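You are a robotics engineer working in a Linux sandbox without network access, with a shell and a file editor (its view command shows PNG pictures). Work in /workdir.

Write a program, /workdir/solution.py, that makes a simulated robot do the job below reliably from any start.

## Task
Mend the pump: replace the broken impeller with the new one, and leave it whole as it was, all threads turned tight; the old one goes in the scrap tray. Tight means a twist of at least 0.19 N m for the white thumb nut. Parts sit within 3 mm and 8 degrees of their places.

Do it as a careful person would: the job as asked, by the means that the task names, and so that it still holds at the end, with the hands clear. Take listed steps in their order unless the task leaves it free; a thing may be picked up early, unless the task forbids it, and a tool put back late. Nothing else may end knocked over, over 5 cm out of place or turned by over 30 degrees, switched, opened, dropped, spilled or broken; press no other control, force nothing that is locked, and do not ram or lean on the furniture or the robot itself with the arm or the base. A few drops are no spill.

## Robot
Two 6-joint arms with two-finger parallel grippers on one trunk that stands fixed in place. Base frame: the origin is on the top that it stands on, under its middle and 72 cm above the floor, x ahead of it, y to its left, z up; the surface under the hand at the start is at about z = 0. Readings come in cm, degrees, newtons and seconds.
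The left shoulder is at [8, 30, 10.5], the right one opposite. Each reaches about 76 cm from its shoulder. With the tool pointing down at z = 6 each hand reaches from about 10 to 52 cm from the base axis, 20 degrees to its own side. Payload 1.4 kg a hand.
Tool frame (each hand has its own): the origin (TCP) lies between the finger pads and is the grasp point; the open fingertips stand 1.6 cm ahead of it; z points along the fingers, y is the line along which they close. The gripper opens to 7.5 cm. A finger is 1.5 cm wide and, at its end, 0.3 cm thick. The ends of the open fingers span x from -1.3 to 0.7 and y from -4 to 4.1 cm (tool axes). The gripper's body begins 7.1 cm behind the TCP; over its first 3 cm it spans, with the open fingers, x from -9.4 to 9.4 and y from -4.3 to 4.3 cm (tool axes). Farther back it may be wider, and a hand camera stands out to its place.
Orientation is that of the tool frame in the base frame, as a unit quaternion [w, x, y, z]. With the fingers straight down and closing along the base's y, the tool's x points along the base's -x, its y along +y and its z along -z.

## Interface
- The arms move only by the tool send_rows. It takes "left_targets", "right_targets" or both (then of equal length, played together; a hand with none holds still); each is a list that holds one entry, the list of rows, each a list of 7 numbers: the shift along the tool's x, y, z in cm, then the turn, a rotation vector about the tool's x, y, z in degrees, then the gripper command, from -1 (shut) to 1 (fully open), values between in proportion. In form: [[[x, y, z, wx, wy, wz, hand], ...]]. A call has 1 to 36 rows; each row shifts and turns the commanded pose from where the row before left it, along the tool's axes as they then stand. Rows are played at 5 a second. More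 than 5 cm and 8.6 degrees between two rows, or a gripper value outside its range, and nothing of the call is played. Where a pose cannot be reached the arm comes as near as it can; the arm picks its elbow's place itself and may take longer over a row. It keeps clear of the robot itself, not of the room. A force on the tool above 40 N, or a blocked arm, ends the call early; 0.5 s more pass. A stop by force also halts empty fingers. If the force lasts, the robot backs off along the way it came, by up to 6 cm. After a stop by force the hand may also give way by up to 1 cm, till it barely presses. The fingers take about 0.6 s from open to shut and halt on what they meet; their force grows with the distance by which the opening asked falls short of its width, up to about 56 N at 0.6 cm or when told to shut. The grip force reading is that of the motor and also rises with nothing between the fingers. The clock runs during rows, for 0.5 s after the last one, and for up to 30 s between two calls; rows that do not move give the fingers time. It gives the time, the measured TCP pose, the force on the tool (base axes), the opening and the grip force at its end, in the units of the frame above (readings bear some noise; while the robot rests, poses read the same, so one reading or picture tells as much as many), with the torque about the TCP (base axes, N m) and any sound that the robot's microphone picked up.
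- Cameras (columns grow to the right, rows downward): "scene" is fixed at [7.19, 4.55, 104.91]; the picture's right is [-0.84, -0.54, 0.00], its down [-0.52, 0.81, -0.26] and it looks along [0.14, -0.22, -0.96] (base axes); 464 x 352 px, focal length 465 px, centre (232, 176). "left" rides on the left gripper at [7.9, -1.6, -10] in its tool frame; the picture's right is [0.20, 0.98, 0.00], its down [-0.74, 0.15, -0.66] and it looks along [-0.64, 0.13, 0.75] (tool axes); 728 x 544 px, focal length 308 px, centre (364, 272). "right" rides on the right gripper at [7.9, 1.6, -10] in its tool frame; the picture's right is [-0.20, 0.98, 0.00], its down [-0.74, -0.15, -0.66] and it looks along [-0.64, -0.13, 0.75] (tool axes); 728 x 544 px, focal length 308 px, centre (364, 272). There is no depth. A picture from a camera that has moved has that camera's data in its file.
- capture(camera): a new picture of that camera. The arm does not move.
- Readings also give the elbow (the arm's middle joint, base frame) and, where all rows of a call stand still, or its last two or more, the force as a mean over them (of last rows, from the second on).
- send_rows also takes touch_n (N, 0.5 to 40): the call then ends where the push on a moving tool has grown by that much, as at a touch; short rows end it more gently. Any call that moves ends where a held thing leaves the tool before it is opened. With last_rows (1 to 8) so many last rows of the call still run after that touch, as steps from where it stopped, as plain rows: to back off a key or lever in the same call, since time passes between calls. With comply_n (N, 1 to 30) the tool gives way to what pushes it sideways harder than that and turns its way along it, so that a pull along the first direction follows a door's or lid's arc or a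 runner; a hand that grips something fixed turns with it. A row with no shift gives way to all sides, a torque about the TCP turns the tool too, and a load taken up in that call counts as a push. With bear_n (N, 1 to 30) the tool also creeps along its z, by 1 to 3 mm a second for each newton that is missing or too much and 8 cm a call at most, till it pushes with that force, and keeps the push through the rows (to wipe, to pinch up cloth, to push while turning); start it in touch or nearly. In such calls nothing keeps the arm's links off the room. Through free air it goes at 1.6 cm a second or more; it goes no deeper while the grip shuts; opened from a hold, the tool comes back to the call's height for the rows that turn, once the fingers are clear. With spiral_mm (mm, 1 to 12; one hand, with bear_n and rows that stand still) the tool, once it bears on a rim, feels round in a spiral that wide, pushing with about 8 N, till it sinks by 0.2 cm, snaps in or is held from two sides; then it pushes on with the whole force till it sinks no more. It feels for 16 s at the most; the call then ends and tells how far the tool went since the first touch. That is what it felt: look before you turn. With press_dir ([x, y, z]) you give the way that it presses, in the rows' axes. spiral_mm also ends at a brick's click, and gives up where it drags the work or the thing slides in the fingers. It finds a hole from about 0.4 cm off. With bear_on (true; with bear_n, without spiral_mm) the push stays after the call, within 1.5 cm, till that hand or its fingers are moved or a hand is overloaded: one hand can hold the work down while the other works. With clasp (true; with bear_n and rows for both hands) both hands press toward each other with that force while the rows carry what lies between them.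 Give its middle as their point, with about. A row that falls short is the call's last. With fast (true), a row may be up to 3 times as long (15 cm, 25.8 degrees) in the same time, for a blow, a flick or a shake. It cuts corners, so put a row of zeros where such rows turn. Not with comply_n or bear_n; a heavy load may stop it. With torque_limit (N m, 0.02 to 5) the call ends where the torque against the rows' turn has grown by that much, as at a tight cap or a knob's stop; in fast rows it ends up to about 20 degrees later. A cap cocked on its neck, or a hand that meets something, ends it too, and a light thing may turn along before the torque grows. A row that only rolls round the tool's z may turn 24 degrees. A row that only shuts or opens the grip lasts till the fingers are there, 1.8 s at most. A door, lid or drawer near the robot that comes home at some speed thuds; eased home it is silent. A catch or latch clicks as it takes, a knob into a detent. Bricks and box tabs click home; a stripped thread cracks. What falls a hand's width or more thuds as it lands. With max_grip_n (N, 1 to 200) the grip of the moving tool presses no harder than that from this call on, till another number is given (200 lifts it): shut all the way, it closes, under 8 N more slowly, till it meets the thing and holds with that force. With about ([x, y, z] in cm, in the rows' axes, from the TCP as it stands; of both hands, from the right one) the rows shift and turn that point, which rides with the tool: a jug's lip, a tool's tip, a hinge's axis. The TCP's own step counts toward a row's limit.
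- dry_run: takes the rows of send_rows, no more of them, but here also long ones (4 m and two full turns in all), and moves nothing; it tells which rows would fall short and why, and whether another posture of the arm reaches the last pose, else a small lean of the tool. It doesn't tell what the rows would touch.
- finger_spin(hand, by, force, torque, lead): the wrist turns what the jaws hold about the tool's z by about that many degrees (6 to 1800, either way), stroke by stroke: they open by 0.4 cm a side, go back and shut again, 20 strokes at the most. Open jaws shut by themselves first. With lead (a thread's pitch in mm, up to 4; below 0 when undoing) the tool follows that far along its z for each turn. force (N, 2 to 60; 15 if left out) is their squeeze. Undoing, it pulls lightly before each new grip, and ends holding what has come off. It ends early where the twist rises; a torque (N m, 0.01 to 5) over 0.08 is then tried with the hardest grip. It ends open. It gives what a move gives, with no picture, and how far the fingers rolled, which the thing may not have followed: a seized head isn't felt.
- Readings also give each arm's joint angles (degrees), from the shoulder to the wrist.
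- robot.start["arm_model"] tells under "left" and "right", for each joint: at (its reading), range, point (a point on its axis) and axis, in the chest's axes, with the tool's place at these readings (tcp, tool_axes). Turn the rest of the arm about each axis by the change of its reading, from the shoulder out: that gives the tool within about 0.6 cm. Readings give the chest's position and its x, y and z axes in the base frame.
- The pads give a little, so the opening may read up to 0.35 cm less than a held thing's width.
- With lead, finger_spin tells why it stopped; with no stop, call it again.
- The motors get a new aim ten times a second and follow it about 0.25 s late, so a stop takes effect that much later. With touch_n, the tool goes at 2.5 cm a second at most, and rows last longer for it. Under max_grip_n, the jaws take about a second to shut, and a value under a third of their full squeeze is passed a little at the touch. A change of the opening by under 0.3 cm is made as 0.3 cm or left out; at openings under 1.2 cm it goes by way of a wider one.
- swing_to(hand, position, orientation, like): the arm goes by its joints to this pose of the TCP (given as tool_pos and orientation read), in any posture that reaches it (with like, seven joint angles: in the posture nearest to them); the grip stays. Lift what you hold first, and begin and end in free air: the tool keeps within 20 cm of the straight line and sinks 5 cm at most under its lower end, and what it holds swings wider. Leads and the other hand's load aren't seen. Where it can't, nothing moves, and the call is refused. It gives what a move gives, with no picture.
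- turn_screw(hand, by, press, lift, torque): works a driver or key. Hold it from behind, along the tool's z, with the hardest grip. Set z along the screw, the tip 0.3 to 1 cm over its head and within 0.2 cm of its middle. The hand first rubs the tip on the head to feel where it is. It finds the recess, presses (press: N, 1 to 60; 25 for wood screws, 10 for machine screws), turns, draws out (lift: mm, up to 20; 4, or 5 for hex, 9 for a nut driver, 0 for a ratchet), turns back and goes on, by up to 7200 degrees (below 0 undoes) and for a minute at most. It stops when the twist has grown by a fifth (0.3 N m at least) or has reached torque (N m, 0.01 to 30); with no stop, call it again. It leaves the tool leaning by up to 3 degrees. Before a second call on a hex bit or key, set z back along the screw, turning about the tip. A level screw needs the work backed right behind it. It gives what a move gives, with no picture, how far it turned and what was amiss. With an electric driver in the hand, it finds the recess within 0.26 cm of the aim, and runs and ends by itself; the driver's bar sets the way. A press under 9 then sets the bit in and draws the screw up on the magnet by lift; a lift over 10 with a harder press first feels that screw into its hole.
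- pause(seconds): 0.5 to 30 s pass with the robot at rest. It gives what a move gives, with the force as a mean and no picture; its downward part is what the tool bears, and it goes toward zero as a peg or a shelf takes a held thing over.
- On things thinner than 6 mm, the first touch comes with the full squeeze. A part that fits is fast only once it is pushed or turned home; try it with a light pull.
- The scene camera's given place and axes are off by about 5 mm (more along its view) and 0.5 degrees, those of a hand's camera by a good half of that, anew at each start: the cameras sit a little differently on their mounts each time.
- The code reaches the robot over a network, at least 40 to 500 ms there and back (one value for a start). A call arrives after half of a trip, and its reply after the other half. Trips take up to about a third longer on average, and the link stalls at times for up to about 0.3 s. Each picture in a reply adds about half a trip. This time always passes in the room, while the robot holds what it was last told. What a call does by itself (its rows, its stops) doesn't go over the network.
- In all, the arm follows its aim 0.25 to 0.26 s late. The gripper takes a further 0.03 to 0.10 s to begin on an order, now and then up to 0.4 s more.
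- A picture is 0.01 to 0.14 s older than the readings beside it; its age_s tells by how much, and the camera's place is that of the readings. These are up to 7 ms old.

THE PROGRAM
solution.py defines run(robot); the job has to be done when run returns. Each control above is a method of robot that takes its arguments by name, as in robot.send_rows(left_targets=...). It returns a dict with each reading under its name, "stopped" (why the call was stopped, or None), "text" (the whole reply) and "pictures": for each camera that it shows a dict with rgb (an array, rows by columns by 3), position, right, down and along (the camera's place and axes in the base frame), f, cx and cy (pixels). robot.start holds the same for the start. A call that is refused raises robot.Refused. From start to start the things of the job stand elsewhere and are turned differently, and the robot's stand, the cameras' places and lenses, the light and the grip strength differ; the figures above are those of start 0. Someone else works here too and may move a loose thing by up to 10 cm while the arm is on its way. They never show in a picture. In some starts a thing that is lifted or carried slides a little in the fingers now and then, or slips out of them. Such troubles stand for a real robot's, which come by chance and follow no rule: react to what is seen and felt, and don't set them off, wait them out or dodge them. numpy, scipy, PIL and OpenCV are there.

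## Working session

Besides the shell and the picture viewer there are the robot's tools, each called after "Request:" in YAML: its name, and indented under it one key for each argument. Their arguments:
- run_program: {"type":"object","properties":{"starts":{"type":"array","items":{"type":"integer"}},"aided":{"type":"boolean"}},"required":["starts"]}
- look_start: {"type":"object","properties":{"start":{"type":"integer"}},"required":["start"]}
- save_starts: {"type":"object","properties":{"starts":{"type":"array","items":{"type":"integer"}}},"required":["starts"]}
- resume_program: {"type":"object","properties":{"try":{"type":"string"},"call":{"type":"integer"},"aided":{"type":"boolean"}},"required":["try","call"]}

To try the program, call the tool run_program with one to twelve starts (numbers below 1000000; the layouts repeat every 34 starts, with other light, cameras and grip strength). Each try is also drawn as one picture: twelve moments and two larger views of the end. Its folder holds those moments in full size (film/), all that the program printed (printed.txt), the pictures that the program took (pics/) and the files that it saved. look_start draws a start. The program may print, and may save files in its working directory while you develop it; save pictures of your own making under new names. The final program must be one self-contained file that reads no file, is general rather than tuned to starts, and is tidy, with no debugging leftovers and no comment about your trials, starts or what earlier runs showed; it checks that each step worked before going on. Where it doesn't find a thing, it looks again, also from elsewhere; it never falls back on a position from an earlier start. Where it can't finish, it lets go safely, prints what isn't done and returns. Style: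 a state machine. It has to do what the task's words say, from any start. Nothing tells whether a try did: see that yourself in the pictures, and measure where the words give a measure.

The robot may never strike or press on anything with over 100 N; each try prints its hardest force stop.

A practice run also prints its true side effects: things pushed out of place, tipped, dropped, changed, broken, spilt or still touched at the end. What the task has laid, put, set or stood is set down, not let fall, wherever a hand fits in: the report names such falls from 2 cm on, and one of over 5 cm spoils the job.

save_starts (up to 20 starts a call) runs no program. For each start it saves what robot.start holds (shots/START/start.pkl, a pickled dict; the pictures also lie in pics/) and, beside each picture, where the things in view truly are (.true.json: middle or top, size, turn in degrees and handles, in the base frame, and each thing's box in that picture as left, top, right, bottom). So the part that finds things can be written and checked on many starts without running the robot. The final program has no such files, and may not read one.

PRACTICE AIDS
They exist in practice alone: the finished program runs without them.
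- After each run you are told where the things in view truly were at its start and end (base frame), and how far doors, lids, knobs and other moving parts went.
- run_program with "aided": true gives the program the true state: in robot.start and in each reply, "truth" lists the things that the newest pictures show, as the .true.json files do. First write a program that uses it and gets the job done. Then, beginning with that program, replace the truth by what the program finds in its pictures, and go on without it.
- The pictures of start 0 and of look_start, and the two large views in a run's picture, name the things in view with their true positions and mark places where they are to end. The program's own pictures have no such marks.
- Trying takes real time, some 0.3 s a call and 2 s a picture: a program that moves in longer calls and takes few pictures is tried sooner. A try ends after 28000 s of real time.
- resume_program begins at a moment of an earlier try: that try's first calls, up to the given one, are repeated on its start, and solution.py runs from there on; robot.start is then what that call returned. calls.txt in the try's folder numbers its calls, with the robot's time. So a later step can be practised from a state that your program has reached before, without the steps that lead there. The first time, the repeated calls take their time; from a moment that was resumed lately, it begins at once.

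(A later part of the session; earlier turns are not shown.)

```bash
cd /workdir && grep -n "aside\|off by\|^take_off\|^==" runs/029_start415/log.txt | cut -c1-200 | head -50; cat runs/029_start415/printed.txt | tail -20; cat dev/show.py
```

```text
1:== survey #0 t=0.0
12:== get_ready #1 t=0.0
17:== put_in_order #11 t=28.2
18:== fetch_spare #11 t=28.2
24:== take_off_nut #11 t=28.2
48:== take_off_nut #44 t=143.5
72:== take_off_nut #77 t=256.5
96:== take_off_nut #110 t=369.6
97:== take_off_cover #110 t=369.6
108:== take_off_cap #126 t=397.6
114:  #139 see aside 0.39 n=249 (28.86 -18.16 2.69 | -1.6 -2.2 -122.4) | 
115:  #139   off by [-1.51 -3.67  2.65 -1.64 -2.14  2.63]
116:take_off_cap: the left camera does not find the pump's rim
117:== back_off #142 t=413.9
118:== put_in_order #144 t=440.5
119:== take_off_cap #144 t=440.5
124:  #157 see aside 0.55 n=238 (28.35 -16.33 3.28 | -2.2 -1.8 -124.7) | body[29.0,-14.9,5.2]y-125t0 cap[29.0,-14.9,10.3]y-131t0 bro[29.0,-15.0,8.0]y-125t0
125:  #157   off by [-1.55 -1.43  3.25 -2.25 -1.8   0.4 ]
134:take_off_cap: the fingers have missed the pump's rim
135:== back_off #169 t=455.1
136:== put_in_order #171 t=498.8
137:== take_off_cap #171 t=498.8
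143:  #185 see aside 0.69 n=233 (27.93 -16.89 3.26 | -3.5 -1.3 -125.2) | body[28.6,-15.3,5.2]y-125t0 cap[28.6,-15.3,10.3]y-132t0 bro[28.6,-15.4,8.0]y-125t0
144:  #185   off by [-1.47 -1.29  3.23 -3.46 -1.3  -0.04]
153:take_off_cap: the fingers have missed the pump's rim
154:== back_off #197 t=514.8
155:== put_in_order #199 t=557.8
156:== take_off_cap #199 t=557.8
161:  #211 see aside 0.37 n=241 (27.42 -19.40 2.84 | -1.9 -2.5 -119.2) | 
162:  #211   off by [-1.84 -3.68  2.81 -1.98 -2.47  4.17]
164:take_off_cap: the left camera does not find the pump's rim
165:== back_off #214 t=570.8
166:== put_in_order #216 t=596.0
167:== take_off_cap #216 t=596.0
172:  #229 see aside 0.73 n=238 (26.99 -17.63 3.34 | -3.6 -1.4 -123.0) | body[27.6,-16.1,5.2]y-123t0 cap[27.6,-16.1,10.3]y-132t1 bro[27.5,-16.1,8.0]y-123t0
173:  #229   off by [-1.39 -1.16  3.31 -3.64 -1.37  0.53]
181:take_off_cap: the left arm was stopped: stopped in row 3 (left hand): the force on the tool passed its limit at 40 N (the readings are from after the stop); the commanded pose is now the measured 
182:== back_off #241 t=610.6
183:== put_in_order #243 t=650.9
184:== take_off_cap #243 t=650.9
191:  #259 see aside 0.33 n=240 (26.09 -20.03 2.85 | -1.1 -1.0 -125.4) | 
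192:  #259   off by [-1.32 -3.43  2.84 -1.11 -1.05 -2.04]
193:take_off_cap: the left camera does not find the pump's rim
194:== back_off #262 t=669.7
195:== put_in_order #263 t=692.0
197:== give_up #264 t=695.3
take_off_cap: the left camera does not find the pump's rim
take_off_cap: the fingers have missed the pump's rim
take_off_cap: the fingers have missed the pump's rim
take_off_cap: the left camera does not find the pump's rim
take_off_cap: the left arm was stopped: stopped in row 3 (left hand): the force on the tool passed its limit at 40 N (the readings are from after the stop); the commanded pose is now the measured one
take_off_cap: the left camera does not find the pump's rim
put_in_order: the right arm was stopped: stopped in row 13 (right hand): the force on the tool passed its limit at 58 N (the readings are from after the stop); the commanded pose is now the measured o
Stopped at take_off_cap. Not done: thumb nut 1, thumb nut 2, thumb nut 3, cover, cap, old impeller, new impeller.
# show.py out file:shape ... draws the saved fit (P) on saved views
from lib import *
import sys,glob
B=Bench()
def shape(n):
    b=Bench()
    if n.startswith('pump'):
        for p in b.parts: p.fitted=False
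        for ch in n[4:]:
            {'c':b.cover,'1':b.nuts[0],'2':b.nuts[1],'3':b.nuts[2],'k':b.cap,'i':b.new}[ch].fitted=True
        return b.pump_outline()
    return dict(nut=B.nuts[0].outline,cap=B.cap.outline,cover=B.cover.outline,new=B.new.outline,old=B.old.outline,none=Outline().ring((0,0,0),0.01,1))[n]
def pic(spec,sc=1):
    f,n,*box=spec.split(':'); f=sorted(glob.glob(f))[0]; v,d=loadv(f)
    im=draw(v,[(shape(n),d['P'])] if d['P'] is not None else [],sc if not box else 3)
    if box:
        h=int(box[0]); c=v.project(apply(d['P'],shape(n).middle)).astype(int); c=np.clip(c,h,v.size-h)*3
        im=im[c[1]-3*h:c[1]+3*h,c[0]-3*h:c[0]+3*h]; im=cv2.resize(im,(544,544),interpolation=cv2.INTER_AREA)
        im=np.pad(im,((0,0),(92,92),(0,0)))
    im=np.ascontiguousarray(im); cv2.putText(im,f.split('runs/')[-1],(5,15),0,0.5,(0,255,0),1); return im
if __name__=='__main__':
    ims=[pic(s) for s in sys.argv[2:]]; c=int(sys.argv[1])
    while len(ims)%c: ims.append(0*ims[0])
    save('/tmp/m.png',np.vstack([np.hstack(ims[i:i+c]) for i in range(0,len(ims),c)]))
```

```bash
cd /workdir && ls runs/029_start415/*aside*.pkl; python3 dev/show.py 2 "runs/029_start415/v139_aside.pkl:pumpki" "runs/029_start415/v157_aside.pkl:pumpki" "runs/029_start415/v185_aside.pkl:pumpki" "runs/029_start415/v229_aside.pkl:pumpki"; grep -h "aside\|off by" runs/029_start4*/log.txt runs/026*/log.txt | cut -c1-170
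```

```text
runs/029_start415/v139_aside.pkl
runs/029_start415/v157_aside.pkl
runs/029_start415/v185_aside.pkl
runs/029_start415/v211_aside.pkl
runs/029_start415/v229_aside.pkl
runs/029_start415/v259_aside.pkl
  #139 see aside 0.39 n=249 (28.86 -18.16 2.69 | -1.6 -2.2 -122.4) | 
  #139   off by [-1.51 -3.67  2.65 -1.64 -2.14  2.63]
  #157 see aside 0.55 n=238 (28.35 -16.33 3.28 | -2.2 -1.8 -124.7) | body[29.0,-14.9,5.2]y-125t0 cap[29.0,-14.9,10.3]y-131t0 bro[29.0,-15.0,8.0]y-125t0
  #157   off by [-1.55 -1.43  3.25 -2.25 -1.8   0.4 ]
  #185 see aside 0.69 n=233 (27.93 -16.89 3.26 | -3.5 -1.3 -125.2) | body[28.6,-15.3,5.2]y-125t0 cap[28.6,-15.3,10.3]y-132t0 bro[28.6,-15.4,8.0]y-125t0
  #185   off by [-1.47 -1.29  3.23 -3.46 -1.3  -0.04]
  #211 see aside 0.37 n=241 (27.42 -19.40 2.84 | -1.9 -2.5 -119.2) | 
  #211   off by [-1.84 -3.68  2.81 -1.98 -2.47  4.17]
  #229 see aside 0.73 n=238 (26.99 -17.63 3.34 | -3.6 -1.4 -123.0) | body[27.6,-16.1,5.2]y-123t0 cap[27.6,-16.1,10.3]y-132t1 bro[27.5,-16.1,8.0]y-123t0
  #229   off by [-1.39 -1.16  3.31 -3.64 -1.37  0.53]
  #259 see aside 0.33 n=240 (26.09 -20.03 2.85 | -1.1 -1.0 -125.4) | 
  #259   off by [-1.32 -3.43  2.84 -1.11 -1.05 -2.04]
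  #173 see aside 0.86 n=223 (32.35 -14.68 0.30 | 0.4 -0.2 -111.9) | body[32.0,-14.6,5.2]y-112t0 cap[32.0,-14.7,10.3]y-113t0 bro[32.0,-14.7,8.0]y-112t0
  #173   off by [-0.23 -0.17  0.24  0.35 -0.24  1.25]
  #176 see aside 0.79 n=242 (32.53 -6.93 0.12 | -0.6 -2.2 -48.3) | body[32.0,-6.5,5.2]y-48t0 cap[32.0,-6.5,10.3]y-53t0 bro[32.0,-6.5,8.0]y-48t0
  #176   off by [-0.57 -0.82 -0.03 -0.61 -2.2   2.34]
  #179 see aside 0.89 n=226 (17.99 -3.54 0.27 | 0.0 0.8 -56.3) | body[18.1,-3.3,5.2]y-56t0 cap[18.1,-3.3,10.3]y-53t1 bro[18.1,-3.3,8.0]y-56t0
  #179   off by [-0.54 -0.54  0.12  0.03  0.78  2.12]
  #171 see aside 0.85 n=227 (21.18 -10.33 0.63 | -1.1 2.8 -37.7) | body[21.6,-9.9,5.2]y-38t0 cap[21.7,-9.9,10.3]y-45t0 bro[21.6,-10.0,8.0]y-38t0
  #171   off by [-0.84 -0.67  0.53 -0.99  2.84  4.56]
  #185 see aside 0.83 n=253 (30.52 -9.68 -0.21 | -1.6 -2.2 -99.8) | body[30.5,-9.1,5.2]y-99t0 cap[30.5,-9.1,10.3]y-100t1 bro[30.5,-9.1,8.0]y-99t0
  #185   off by [-0.73 -0.25 -0.3  -1.63 -2.18  0.56]
  #185 see aside 0.78 n=250 (19.40 -4.57 0.44 | -1.4 -0.9 -123.4) | body[19.4,-4.2,5.2]y-122t0 cap[19.4,-4.2,10.4]y-124t2 bro[19.4,-4.2,8.0]y-122t0
  #185   off by [-0.25 -0.11  0.27 -1.39 -0.9  -2.71]
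  #152 see aside 0.73 n=249 (34.51 -16.31 1.26 | -1.8 0.9 -82.8) | body[35.4,-16.1,5.2]y-83t0 cap[35.4,-16.1,10.3]y-83t0 bro[35.4,-16.1,8.0]y-83t0
  #152   off by [-1.26 -0.05  1.21 -1.83  0.91  1.52]
  #170 see aside 0.75 n=230 (25.28 -8.46 -0.10 | 0.2 1.2 -51.5) | body[25.2,-8.1,5.2]y-52t0 cap[25.2,-8.1,10.3]y-58t1 bro[25.2,-8.1,8.0]y-52t0
  #170   off by [-0.53 -0.78 -0.22  0.22  1.18  3.56]
  #149 see aside 0.76 n=231 (30.14 18.92 0.64 | -0.0 -0.2 -26.8) | body[29.8,18.5,5.2]y-26t0 cap[29.8,18.5,10.3]y-29t0 bro[29.8,18.5,8.0]y-26t0
  #149   off by [-0.37  0.53  0.61 -0.03 -0.21  1.37]
```

View /tmp/m.png

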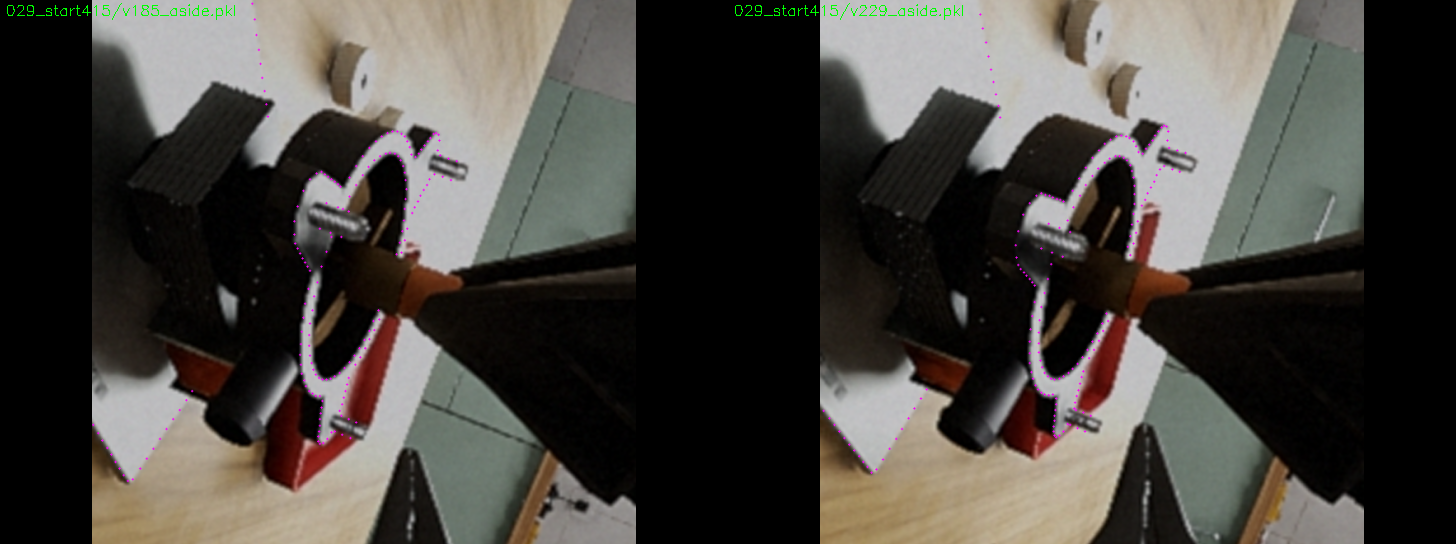

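```bash
cd /workdir && cat src/d_arm.py && python3 dev/show.py 2 "runs/029_start415/v185_aside.pkl:pumpki:110" "runs/029_start415/v229_aside.pkl:pumpki:110"
```

```text
# ---------------------------------------------------------------- an arm

class Trouble(Exception):
    """A step did not work."""


class Moved(Trouble):
    """The pump or a tray is not where it was."""


class Arm:
    """One arm. Its methods take true poses; pictures of level things correct its readings."""

    JOINTS = (0, 1, 3, 4, 5, 6)
    STIFFNESS = 26.0  # N for each cm that the command lies beyond the tool

    def __init__(self, robot, side):
        self.robot, self.side = robot, side
        self.mirror = 1 if side == "right" else -1
        model = robot.start["arm_model"][side]
        chest = np.array(robot.start["chest position"], float)
        self.home = np.array(model["at"], float)[list(self.JOINTS)]
        self.limits = np.array(model["range"], float)[list(self.JOINTS)]
        self.axes = np.array(model["axis"], float)[list(self.JOINTS)]
        self.pivots = np.array(model["point"], float)[list(self.JOINTS)] + chest
        turn = Rotation.from_matrix(np.array(model["tool_axes"], float).T).as_rotvec()
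        self.home_tool = pose(chest + model["tcp"], np.degrees(turn))
        self.base = self.pivots[0, :2]
        self.errors = np.zeros(12)  # each joint's offset, and its sag under the hand's weight
        self.sightings = []
        ahead = pointing_down(*(self.base + (34, 0)), 11.4, 0)
        self.datum = self.influence(self.solve(ahead), ahead[:3, 3]) * np.c_[[1, 1, 0, 0, 0, 0]]
        self.heard = ""
        self.note(robot.start)
        self.command = self.read.copy()
        self.hand = 1.0
        self.given_mount = inv(self.read) @ camera_pose(robot.start["pictures"][side])
        self.mount = self.given_mount  # the camera's pose on the hand,
        self.checked = False           # and whether that has been measured

    # ---- readings and kinematics

    def note(self, reply):
        self.reply = reply
        w, x, y, z = reply[self.side + "_orientation"]
        self.read = pose(reply[self.side + "_tool_pos"], np.degrees(Rotation.from_quat([x, y, z, w]).as_rotvec()))
        self.joints = np.array(reply[self.side + "_joint angles"], float)[list(self.JOINTS)]
        self.gap = reply[self.side + "_finger_gap"]
        self.force = np.array(reply[self.side + "_force"], float)
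        self.torque = np.array(reply[self.side + "_wrist_torque"], float)
        self.heard += str(reply.get("heard", ""))
        return reply

    def chain(self, joints):
        """The tool's pose, and the joints' axes and pivots, at these joint angles."""
        T, axes, pivots = np.eye(4), [], []
        for axis, pivot, angle in zip(self.axes, self.pivots, joints - self.home):
            axes.append(T[:3, :3] @ axis)
            pivots.append(apply(T, pivot))
            T = T @ pose(pivot, axis * angle) @ pose(-pivot)
        return T @ self.home_tool, np.array(axes), np.array(pivots)

    def influence(self, joints, point):
        """How a point on the tool shifts and turns for each unit of self.errors."""
        tool, axes, pivots = self.chain(joints)
        motion = np.vstack([np.radians(np.cross(axes, point - pivots)).T, axes.T])
        load = (np.cross(apply(tool, (-3, 0, -11)) - pivots, (0, 0, -1)) * axes).sum(1) / 30
        return np.hstack([motion, motion * load])

    def sensitivity(self, joints, point):
        """The same as against the readings, whose x and y are right with the hand straight ahead."""
        return self.influence(joints, point) - self.datum

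    def correction(self, joints):
        """What takes a read pose to the true one at these joint angles."""
        tcp = self.chain(joints)[0][:3, 3]
        error = self.sensitivity(joints, tcp) @ self.errors
        return pose(tcp + error[:3], error[3:]) @ pose(-tcp)

    @property
    def tool(self):
        return self.correction(self.joints) @ self.read

    def solve(self, target):
        """The joint angles, elbow up, whose reading is the target; None if out of reach."""
        wrist = apply(target, (-4.3, 0, -13))[:2] - self.base
        swing = bearing(wrist) * self.axes[0, 2]
        roll = wrap(bearing(wrist) - bearing(-target[:2, 0]))
        joints = np.array([swing, 2.0 * (norm(wrist) - 27), 90 - 1.5 * (norm(wrist) - 30), 75, 90, roll])
        for _ in range(25):
            tool, axes, pivots = self.chain(joints)
            error = np.concatenate([target[:3, 3] - tool[:3, 3], turn_of(target @ inv(tool))])
            if norm(error) < 0.01:
                return joints
            motion = np.vstack([np.radians(np.cross(axes, tool[:3, 3] - pivots)).T, axes.T])
            step = np.linalg.solve(motion.T @ motion + 1e-4 * np.eye(6), motion.T @ error)
            joints = joints + step * min(1.0, 20 / np.abs(step).max())
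        return None

    def as_read(self, target):
        """The reading at which the tool truly is at the target, and its joint angles."""
        joints = self.solve(target)
        if joints is None:
            return inv(self.correction(self.joints)) @ target, None
        goal = inv(self.correction(joints)) @ target
        return goal, self.solve(goal)

    def attains(self, target, margin):
        """The joint angles at a true pose; None unless they keep this far from their stops."""
        joints = self.as_read(target)[1]
        if joints is None or np.minimum(joints - self.limits[:, 0], self.limits[:, 1] - joints).min() < margin:
            return None
        return joints

    def body(self, joints):
        """Spheres (x, y, z, radius) that take in the arm and its hand, all but the fingers."""
        tool, _, pivots = self.chain(joints)
        pieces = ((np.linspace(pivots[1], pivots[2], 5), 4.0), (np.linspace(pivots[2], pivots[3], 9), np.linspace(6, 4.5, 9)),
                  (pivots[4:], 6.0), (apply(tool, HAND), 1.5))
        return np.vstack([np.insert(points, 3, radius, axis=1) for points, radius in pieces])

    def learn(self, view, outline, place, floor, anchored=False):
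        """Fit the joints' errors to all sightings of things that stand level on a floor of known height.

        Anchored sightings are all of one thing in one place. Corrects the view, and gives the place anew.
        """
        middle = pose(outline.middle)
        noise = np.array([0.12, 0.12, 0.06 + 0.2 / outline.size, 2.2 / outline.size, 2.2 / outline.size, 0.5])
        weights = np.array([anchored, anchored, 1, 1, 1, anchored]) / noise
        self.sightings.append((view.joints, inv(view.correction) @ place @ middle, floor + middle[2, 3], weights))
        rows = [np.diag(1 / np.array([1.5] * 6 + [0.2, 1.0, 1.5, 1.5, 0.7, 0.3] + [3.0, 3.0, 6.0]))]
        values = [np.zeros(15)]
        for joints, seen, height, weights in self.sightings:
            first = self.sightings[0][1] if weights[0] else seen
            level = upright(*first[:2, 3], height, yaw_of(first))
            slope = np.hstack([self.sensitivity(joints, seen[:3, 3]), -np.eye(6)[:, [0, 1, 5]]])
            rows.append(slope * weights[:, None])
            values.append(np.concatenate([(level - seen)[:3, 3], turn_of(level @ inv(seen))]) * weights)
        self.errors = np.linalg.lstsq(np.vstack(rows), np.concatenate(values), rcond=None)[0][:12]
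        change = self.correction(view.joints) @ inv(view.correction)
        view.camera, view.tool, view.correction = change @ view.camera, change @ view.tool, change @ view.correction
        return change @ place

    # ---- pictures

    def look(self):
        picture = self.robot.capture(camera=self.side)["pictures"][self.side]
        view = View(picture, self.tool @ self.mount, self.tool, self.gap)
        view.joints, view.correction = self.joints, self.correction(self.joints)
        return view

    def prospect(self, tool):
        """What a picture would take in from this tool pose."""
        return View(self.robot.start["pictures"][self.side], tool @ self.mount, tool, 7.5)

    def find_fingers(self):
        """Measure how the camera sits on the hand, from the open fingers' outline."""
        picture = self.robot.capture(camera=self.side)["pictures"][self.side]
        given = self.given_mount
        view = View(picture, given)
        steps = [(*(given[:3, 2] * d), 0, 0, 0) for d in np.arange(-0.9, 1, 0.3)]
        shape = finger_outline(self.mirror)
        fit = view.find(shape, np.eye(4), (0.5, 0.5, 0.5, 0.01, 0.01, 0.01), 19, steps)
        log("fingers", (round(fit.score, 2), fit.place[:3, 3]))
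        if fit.score > 0.7:
            self.mount, self.checked = shifted(given, -fit.place[:3, 3]), True

    # ---- motion

    def rows(self, steps, shift, turn):
        """Rows from the present command on. A step is a pose, an opening (float) or a wait (int)."""
        rows, here, hand = [], self.command, self.hand
        for step in steps:
            if isinstance(step, int):
                rows += [[0.0] * 6 + [hand]] * step
            elif isinstance(step, float):
                hand = round(float(np.clip(step / 3.75 - 1, -1, 1)), 2)
                rows.append([0.0] * 6 + [hand])
            else:
                start, whole = here, offset(here, self.as_read(step)[0])
                count = int(np.ceil(max(norm(whole[:3]) / shift, norm(whole[3:]) / turn, 1e-6)))
                for k in range(1, count + 1):
                    row = np.round(offset(here, start @ pose(whole[:3] * k / count, whole[3:] * k / count)), 2)
                    rows.append([*map(float, row), hand])
                    here = here @ pose(row[:3], row[3:])
        return rows

    def go(self, *steps, shift=3.0, turn=8.0, **options):
        """Play the steps, with straight lines between poses; gives why it stopped, or None."""
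        rows = self.rows(steps, shift, turn)
        if turn > 8.5:
            options["fast"] = True
        for first in range(0, len(rows), 36):
            part = rows[first:first + 36]
            reply = self.note(self.robot.send_rows(**{self.side + "_targets": [part]}, **options))
            for row in part:
                self.command = self.command @ pose(row[:3], row[3:6])
            self.hand = part[-1][6]
            stop = reply["stopped"] or next((key for key in reply if "out of reach" in key), None)
            if stop:
                self.command = self.read.copy()
                return stop
        return None

    def push(self, force, seconds, **options):
        """Bear straight down. That leaves the command just under the tool, and aside with it if it felt round."""
        here, under = (self.as_read(shifted(self.tool, (0, 0, z)))[0] for z in (0, -1))
        down = [round(float(value), 3) for value in offset(here, under)[:3]]
        if not self.go(int(5 * seconds), bear_n=force, press_dir=down, **options):
            went = (self.read - self.command)[:3, 3] * (1 if "spiral_mm" in options else (0, 0, 1))
            self.command = shifted(self.command, went - (0, 0, force / self.STIFFNESS))

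    def trim(self):
        """In free air the tool rests close to its command; if it doesn't, take up the command from the reading."""
        lag = offset(self.read, self.command)
        if norm(lag[:3]) > 1.0 or norm(lag[3:]) > 3.0:
            log("trim", lag)
            self.command = self.read.copy()

    @property
    def aim(self):
        """The true pose that the present command stands for."""
        return self.correction(self.joints) @ self.command

    def settle(self, target, within=0.06, lean=0.7, tries=6):
        """Correct the command until the tool rests at the target."""
        for _ in range(tries):
            error = offset(self.tool, target)
            away = target[:3, 3] - self.tool[:3, 3]
            if norm(away[:2]) < within and abs(away[2]) < 2 * within and norm(error[3:]) < lean:
                break
            aim = self.aim @ pose(0.7 * error[:3], 0.5 * error[3:])
            if norm((aim - self.tool)[:3, 3]) > 2.2 or self.go(aim, 3):
                raise Trouble(f"the {self.side} hand is held up")
```

View /tmp/m.png

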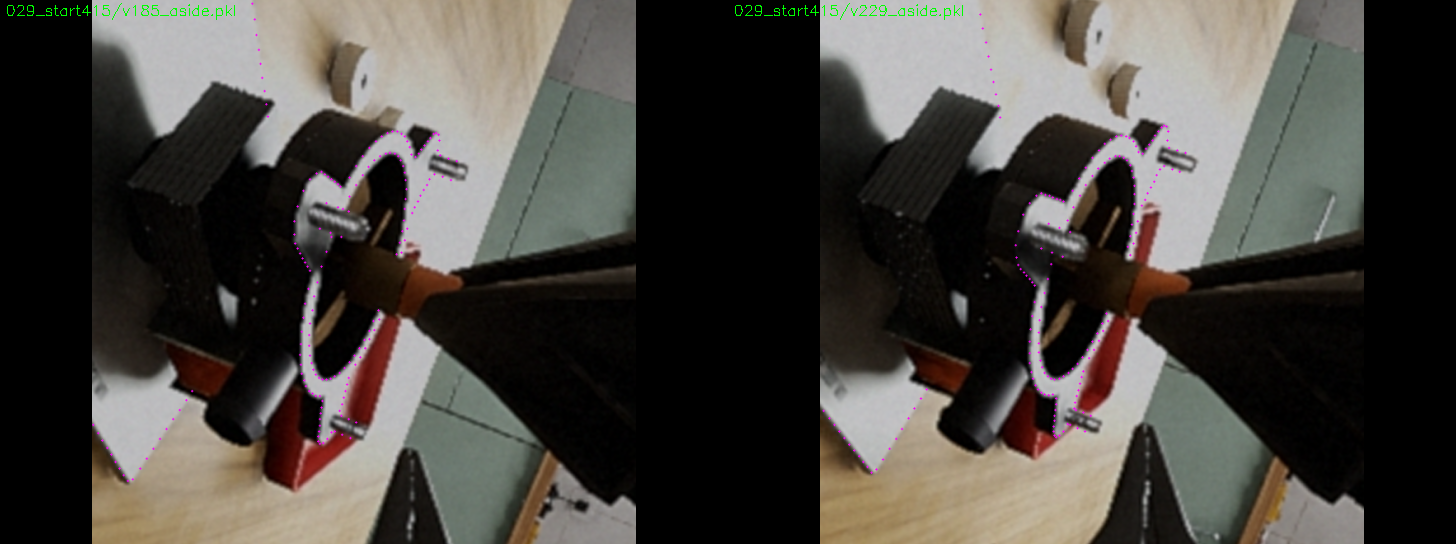

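```bash
cd /workdir && sed -n 1,337p src/b_vision.py
```

```text
# ---------------------------------------------------------------- outlines in pictures

class Outline:
    """Points and tangents along a thing's edges, and upright cylinders that may hide them."""

    def __init__(self, middle=0.0, mouths=()):
        self.mouths = mouths  # the heights at which a hole along its axis opens
        self.points = np.zeros((0, 3))
        self.tangents = np.zeros((0, 3))
        self.flanks = np.zeros(0)  # how far a point stands aside from its axis, as seen by the eye
        self.solids = []
        self.middle = np.array([0, 0, middle], float)

    @property
    def size(self):
        return float(np.linalg.norm(self.points - self.middle, axis=1).mean())

    def add(self, points, tangents, flanks=0.0):
        self.points = np.vstack([self.points, points])
        self.tangents = np.vstack([self.tangents, tangents])
        self.flanks = np.concatenate([self.flanks, np.zeros(len(points)) + flanks])
        return self

    def ring(self, centre, radius, count, arc=(0, 360)):
        a = np.radians(arc[0] + (np.arange(count) + 0.5) / count * (arc[1] - arc[0]))
        rim = np.stack([np.cos(a), np.sin(a), 0 * a], 1)
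        return self.add(np.add(centre, radius * rim), np.cross([0, 0, 1], rim))

    def line(self, a, b, count, flank=0.0):
        a, b = np.array(a, float), np.array(b, float)
        t = (np.arange(count)[:, None] + 0.5) / count
        return self.add(a + t * (b - a), np.tile((b - a) / norm(b - a), (count, 1)), flank)

    def box(self, x0, x1, y0, y1, z, spacing, corner=0.0):
        for y in (y0, y1):
            self.line((x0 + corner, y, z), (x1 - corner, y, z), int((x1 - x0) / spacing))
        for x in (x0, x1):
            self.line((x, y0 + corner, z), (x, y1 - corner, z), int((y1 - y0) / spacing))
        return self

    def solid(self, x, y, radius, low, high):
        self.solids.append((x, y, radius, low, high))
        return self

    def pillar(self, x, y, radius, low, high, count):
        """An upright cylinder and its two flanks."""
        for flank in (-radius, radius):
            self.line((x, y, low), (x, y, high), count, flank)
        return self.solid(x, y, radius - 0.04, low, high)

    def join(self, other, place, edges=True):
        if edges:
            self.add(apply(place, other.points), other.tangents @ place[:3, :3].T, other.flanks)
        for x, y, radius, low, high in other.solids:
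            x, y, z = apply(place, (x, y, 0))
            self.solid(x, y, radius, low + z, high + z)
        return self

    def seen_from(self, eye):
        sight = eye[:2] - self.points[:, :2]
        reach = np.maximum(np.linalg.norm(sight, axis=1), 1e-6)
        sine = np.clip(self.flanks / reach, -1, 1)[:, None]
        aside = (sight[:, ::-1] * (-1, 1) * np.sqrt(1 - sine ** 2) + sight * sine) / reach[:, None]
        return self.points + np.pad(aside * self.flanks[:, None], ((0, 0), (0, 1)))


def behind_cylinders(points, eye, solids):
    sight = eye - points
    hidden = np.zeros(len(points), bool)
    flat = sight[:, :2]
    rise = np.where(np.abs(sight[:, 2]) < 1e-6, 1e-6, sight[:, 2])
    for x, y, radius, low, high in solids:
        levels = (low - points[:, 2]) / rise, (high - points[:, 2]) / rise
        first, last = np.maximum(np.minimum(*levels), 0.003), np.minimum(np.maximum(*levels), 1.0)
        start = points[:, :2] - (x, y)
        t = -(start * flat).sum(1) / ((flat * flat).sum(1) + 1e-9)
        t = np.clip(t, first, np.maximum(first, last))
        hidden |= (last > first) & (np.linalg.norm(start + t[:, None] * flat, axis=1) < radius)
    return hidden


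def behind_fingers(points, eye, gap):
    """Which points (tool axes) the fingers or the gripper's body hide from the eye."""
    hidden = np.zeros(len(points), bool)
    sight = eye - points
    pieces = [[(0, 0, 1, -6.3), (1, 0, 0, 1.5)]]
    for side in (-1, 1):
        common = [(1, 0, 0, 0.7), (0, -side, 0, 0.05 - gap / 2), (0, 0, 1, 1.7), (-1, 0, 0.95, 2.1)]
        pieces.append(common + [(0, side, 0.2, gap / 2 + 0.66)])
        pieces.append(common + [(0, side, 0.43, gap / 2 + 0.36), (0, 0, 1, -0.8)])
    for planes in pieces:
        planes = np.array(planes, float)
        room = planes[:, 3] - points @ planes[:, :3].T
        rate = sight @ planes[:, :3].T
        t = room / np.where(np.abs(rate) < 1e-9, 1e-9, rate)
        enter = np.where(rate < 0, t, 0).max(1)
        leave = np.where(rate >= 0, t, 1).min(1)
        hidden |= leave > np.maximum(enter, 0) + 0.002
    return hidden


class Fit(NamedTuple):
    place: np.ndarray
    count: int      # of the outline's points that are in view
    score: float    # the share of them that lie on edges
    support: float  # the same, weighted by how near and clear the edges are


def best_of(fits):
    return max(fits, key=lambda fit: fit.support)


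class View:
    """A picture with its camera's pose; for a hand's camera also the tool's pose and opening."""

    def __init__(self, picture, camera=None, tool=None, gap=None):
        self.rgb = np.ascontiguousarray(picture["rgb"])
        self.camera = camera_pose(picture) if camera is None else camera
        self.tool, self.gap = tool, gap
        self.f = picture["f"]
        self.centre = np.array([picture["cx"], picture["cy"]]) - 0.5
        self.size = np.array(self.rgb.shape[1::-1])

    @cached_property
    def smooth(self):
        return cv2.GaussianBlur(self.rgb.astype(np.float32), (0, 0), 0.8)

    @cached_property
    def slopes(self):
        toned = 16 * np.sqrt(self.smooth + 12)
        return cv2.Sobel(toned, cv2.CV_32F, 1, 0) / 8, cv2.Sobel(toned, cv2.CV_32F, 0, 1) / 8

    @property
    def eye(self):
        return self.camera[:3, 3]

    def project(self, points):
        q = (np.asarray(points) - self.eye) @ self.camera[:3, :3]
        return self.centre + self.f * q[..., :2] / np.maximum(q[..., 2:], 0.1)

    def ray(self, pixels):
        q = (np.asarray(pixels, float) - self.centre) / self.f
        return np.concatenate([q, np.ones(q.shape[:-1] + (1,))], -1) @ self.camera[:3, :3].T

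    def depths(self, point, distances):
        """Steps for find, along the line of sight to a point."""
        sight = (point - self.eye) / norm(point - self.eye)
        return [np.concatenate([distance * sight, np.zeros(3)]) for distance in distances]

    def shows(self, points):
        """Which points lie in the picture and clear of the hand."""
        pixels = self.project(points)
        seen = ((pixels > 3) & (pixels < self.size - 4)).all(1)
        if self.tool is not None:
            back = inv(self.tool)
            seen &= ~behind_fingers(apply(back, points), apply(back, self.eye), self.gap)
        return seen

    def colours(self, points):
        """The logarithms of red, green and blue at a list or grid of points."""
        pixels = self.project(points).astype(np.float32)
        colours = cv2.remap(self.smooth, pixels.reshape(len(pixels), -1, 2), None, cv2.INTER_LINEAR)
        return np.log(colours + 10).reshape(*pixels.shape[:-1], 3)

    def hues(self, points):
        """Those of red to green and of blue to green."""
        return self.colours(points) @ [(1, 0), (-1, -1), (0, 1)]

    def filled(self, outline, place):
        """How bright the mouth of a thing's hole is against its rim: near 0 if the hole is there, 0.5 if none shows."""
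        eye = apply(inv(place), self.eye) - outline.middle
        for z in outline.mouths:
            if eye[2] * np.sign(z - outline.middle[2]) > 0.3 * norm(eye):
                rings = (apply(place, [(*polar(radius, a), z) for a in range(0, 360, 30)]) for radius in (0.1, 0.48))
                hole, rim = (np.median(self.colours(ring).mean(1)) for ring in rings)
                return min(float(np.exp(hole - rim)), 1.2)
        return 0.5

    def trace(self, outline, place):
        """The visible points of an outline: their places, pixels and normals in the picture."""
        eye = apply(inv(place), self.eye)
        points = outline.seen_from(eye)
        seen = self.shows(apply(place, points)) & ~behind_cylinders(points, eye, outline.solids)
        points = points[seen]
        pixels = self.project(apply(place, points))
        along = self.project(apply(place, points + 0.01 * outline.tangents[seen])) - pixels
        along /= np.linalg.norm(along, axis=1, keepdims=True) + 1e-12
        return points, pixels, along[:, ::-1] * (-1, 1)

    @cached_property
    def edge_maps(self):
        """For twelve directions: how clear an edge lies within a pixel or two."""
        gx, gy = self.slopes
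        xx, yy, xy = (gx * gx).mean(2), (gy * gy).mean(2), (gx * gy).mean(2)
        maps = []
        for angle in range(0, 180, 15):
            c, s = polar(1, angle).astype(np.float32)
            across = np.maximum(c * c * xx + 2 * c * s * xy + s * s * yy, 0)
            edge = np.maximum(np.sqrt(across) - 1.5 * np.sqrt(np.maximum(xx + yy - across, 0)), 0)
            edge = cv2.dilate(edge / (edge + 3.5), np.ones((3, 3), np.uint8))
            maps.append(cv2.GaussianBlur(edge, (0, 0), 1.5))
        return np.array(maps)

    def nearest_edges(self, pixels, normals, reach):
        """How far along each normal the likeliest edge lies, and how clear it is (0 to 1)."""
        steps = np.arange(-reach - 0.5, reach + 0.51, 0.5)
        grid = (pixels[:, None] + steps[:, None] * normals[:, None]).astype(np.float32)
        gx, gy = (cv2.remap(g, grid, None, cv2.INTER_CUBIC) for g in self.slopes)
        nx, ny = normals[:, 0, None, None], normals[:, 1, None, None]
        across = np.sqrt(((gx * nx + gy * ny) ** 2).mean(2))
        along = np.sqrt(((gy * nx - gx * ny) ** 2).mean(2))
        mid = across[:, 1:-1]
        peak = (mid >= across[:, :-2]) & (mid > across[:, 2:]) & (mid > 2 * along[:, 1:-1]) & (mid > 1.2)
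        merit = peak * mid / (mid + 5) * np.exp(-(steps[1:-1] / reach) ** 2)
        best, rows = merit.argmax(1) + 1, np.arange(len(pixels))
        a, b, c = (across[rows, best + k] for k in (-1, 0, 1))
        between = np.clip(0.5 * (a - c) / (a - 2 * b + c - 1e-9), -1, 1)
        return steps[best] + 0.5 * between, (merit.max(1) > 0) * b / (b + 5)

    def refine(self, outline, place, prior, sigma, reaches=(4, 3, 2, 1.5)):
        """Draw an outline onto the picture's edges; sigma is how far it may lie from the prior."""
        stiffness = 1 / np.square(sigma)
        small = np.array([1e-3] * 3 + [1e-2] * 3)
        for reach in reaches:
            points, pixels, normals = self.trace(outline, place)
            if len(points) < 8:
                break
            away, weight = self.nearest_edges(pixels, normals, reach)
            goal = pixels + away[:, None] * normals

            def miss(T):
                return ((self.project(apply(T, points)) - goal) * normals).sum(1)

            slope = np.stack([(miss(displaced(place, d, outline.middle)) - miss(place)) / d.sum()
                              for d in np.diag(small)], 1)
            for _ in range(4):
                error = miss(place)
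                w = weight / (1 + (error / (0.35 * reach)) ** 2) ** 2
                drift = displacement(prior, place, outline.middle)
                step = np.linalg.solve(slope.T @ (slope * w[:, None]) + np.diag(stiffness),
                                       -slope.T @ (w * error) - stiffness * drift)
                place = displaced(place, step, outline.middle)
        return self.judge(outline, place)

    def judge(self, outline, place):
        _, pixels, normals = self.trace(outline, place)
        if len(pixels) < 8:
            return Fit(place, 0, 0.0, 0.0)
        away, weight = self.nearest_edges(pixels, normals, 1.5)
        score = float(np.mean((weight > 0) & (np.abs(away) < 1.0)))
        return Fit(place, len(pixels), score, float(np.mean(np.sqrt(weight) * np.exp(-away ** 2))))

    def candidates(self, outline, guesses, reach, level, least=12):
        """Slide the outline over the picture from each guess, level or across the sight; the best poses come first."""
        reach, stride = int(reach), 2 if reach > 20 else 1
        maps = np.pad(self.edge_maps, ((0, 0), (reach, reach), (reach, reach)))
        found = []
        for guess in guesses:
            _, pixels, normals = self.trace(outline, guess)
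            if len(pixels) < 12:
                continue
            bins = np.round(np.arctan2(normals[:, 1], normals[:, 0]) * 12 / np.pi).astype(int) % 12
            total = sum(maps[k, y:y + 2 * reach + 1:stride, x:x + 2 * reach + 1:stride]
                        for k, (x, y) in zip(bins, np.round(pixels).astype(int))) / max(len(pixels), least)
            row, column = np.unravel_index(total.argmax(), total.shape)
            middle = apply(guess, outline.middle)
            ray, sight = self.ray(self.project(middle) + stride * np.array([column, row]) - reach), middle - self.eye
            normal = np.array([0, 0, -1]) if level else sight
            moved = ray * (normal @ sight) / max(normal @ ray, 1e-3)
            found.append((float(total[row, column]), shifted(guess, moved - sight)))
        return [place for _, place in sorted(found, key=lambda item: -item[0])]

    def find(self, outline, prior, sigma, reach, variants=((0,) * 6,), tries=4):
        """The best fit of an outline within reach pixels of the prior and its variants."""
        guesses = [displaced(prior, np.array(v, float), outline.middle) for v in variants]
        starts = self.candidates(outline, guesses, reach, sigma[2] < sigma[0])[:tries]
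        if 0 < reach < 20:
            starts.append(prior)
        fits = [self.refine(outline, start, prior, sigma) for start in starts]
        return self.polish(outline, best_of(fits or [self.judge(outline, prior)]), prior, sigma)

    def polish(self, outline, fit, prior, sigma):
        """Start afresh from poses close to a fit for as long as that finds a better one."""
        hop = np.minimum([0, 0, 0.3] + [7 / outline.size] * 3, sigma)
        hops = np.vstack([np.diag(hop)[2:], hop * [(0, 0, a, b, c, 0) for a in (-1, 0, 1) for b in (-1, 1) for c in (-1, 1)],
                          -np.diag(hop)[2:]])
        for _ in range(4):
            guesses = [displaced(fit.place, step, outline.middle) for step in hops]
            starts = self.candidates(outline, guesses, 5, sigma[2] < sigma[0])[:5]
            better = best_of([fit] + [self.refine(outline, start, prior, sigma, (2.5, 2, 1.5)) for start in starts])
            if better.support < fit.support + 0.005:
                break
            fit = better
        return fit

    def locate(self, outline, prior, least, turns=(0,)):
        """Fit a level thing near its prior pose; the search widens while the fit scores under least."""
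        fit = self.find(outline, prior, (1, 1, 0.3, 1.5, 1.5, 4), 14, spread_over(yaw=turns), 6)
        for reach, heights, tilts in ((60, (-0.6, 0, 0.6), (-1.5, 1.5)),
                                      (130, np.linspace(-1.4, 1.4, 5), (-4.5, -1.5, 1.5, 4.5))):
            if fit.score < least:
                steps = spread_over(heights, tilts, turns if len(turns) > 1 else (-4, 0, 4))
                fit = best_of([fit, self.find(outline, prior, (3, 3, heights[-1], 5, 5, 5), reach, steps, 10)])
        return fit

    def hunt(self, outline, spots, spacing, attitudes, sigma, tries, alike=12):
        """Fits anywhere near the spots, in any of the attitudes and no more than alike in one place; the best first."""
        guesses = [shifted(attitude, spot) for spot in spots for attitude in attitudes]
        reach = min(0.6 * spacing * self.f / min((norm(self.eye - spot) for spot in spots), default=1), 60)
        starts, middles = [], np.zeros((0, 3))
        for start in self.candidates(outline, guesses, reach, True, 0.4 * len(outline.points)):
            middle = apply(start, outline.middle)
            if len(starts) < tries and (np.linalg.norm(middles - middle, axis=1) < 1.5).sum() < alike:
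                starts, middles = starts + [start], np.vstack([middles, middle])
        return sorted((self.refine(outline, start, start, sigma) for start in starts), key=lambda fit: -fit.support)


def grid(xs, ys, spacing):
    """Points on the table."""
    return [np.array([x, y, 0.0]) for x in np.arange(xs[0], xs[1] + 0.1, spacing)
            for y in np.arange(ys[0], ys[1] + 0.1, spacing)]


def turned(yaws):
    return [upright(0, 0, 0, yaw) for yaw in yaws]


def camera_pose(picture):
    axes = np.array([picture["right"], picture["down"], picture["along"]], float).T
    return pose(picture["position"], np.degrees(Rotation.from_matrix(axes).as_rotvec()))


def spread_over(z=(0,), tilt=(0,), yaw=(0,)):
    """Steps for View.find: every mix of these heights, tilts and turns."""
    return [(0, 0, dz, a, b, c) for dz in z for a in tilt for b in tilt for c in yaw]
```

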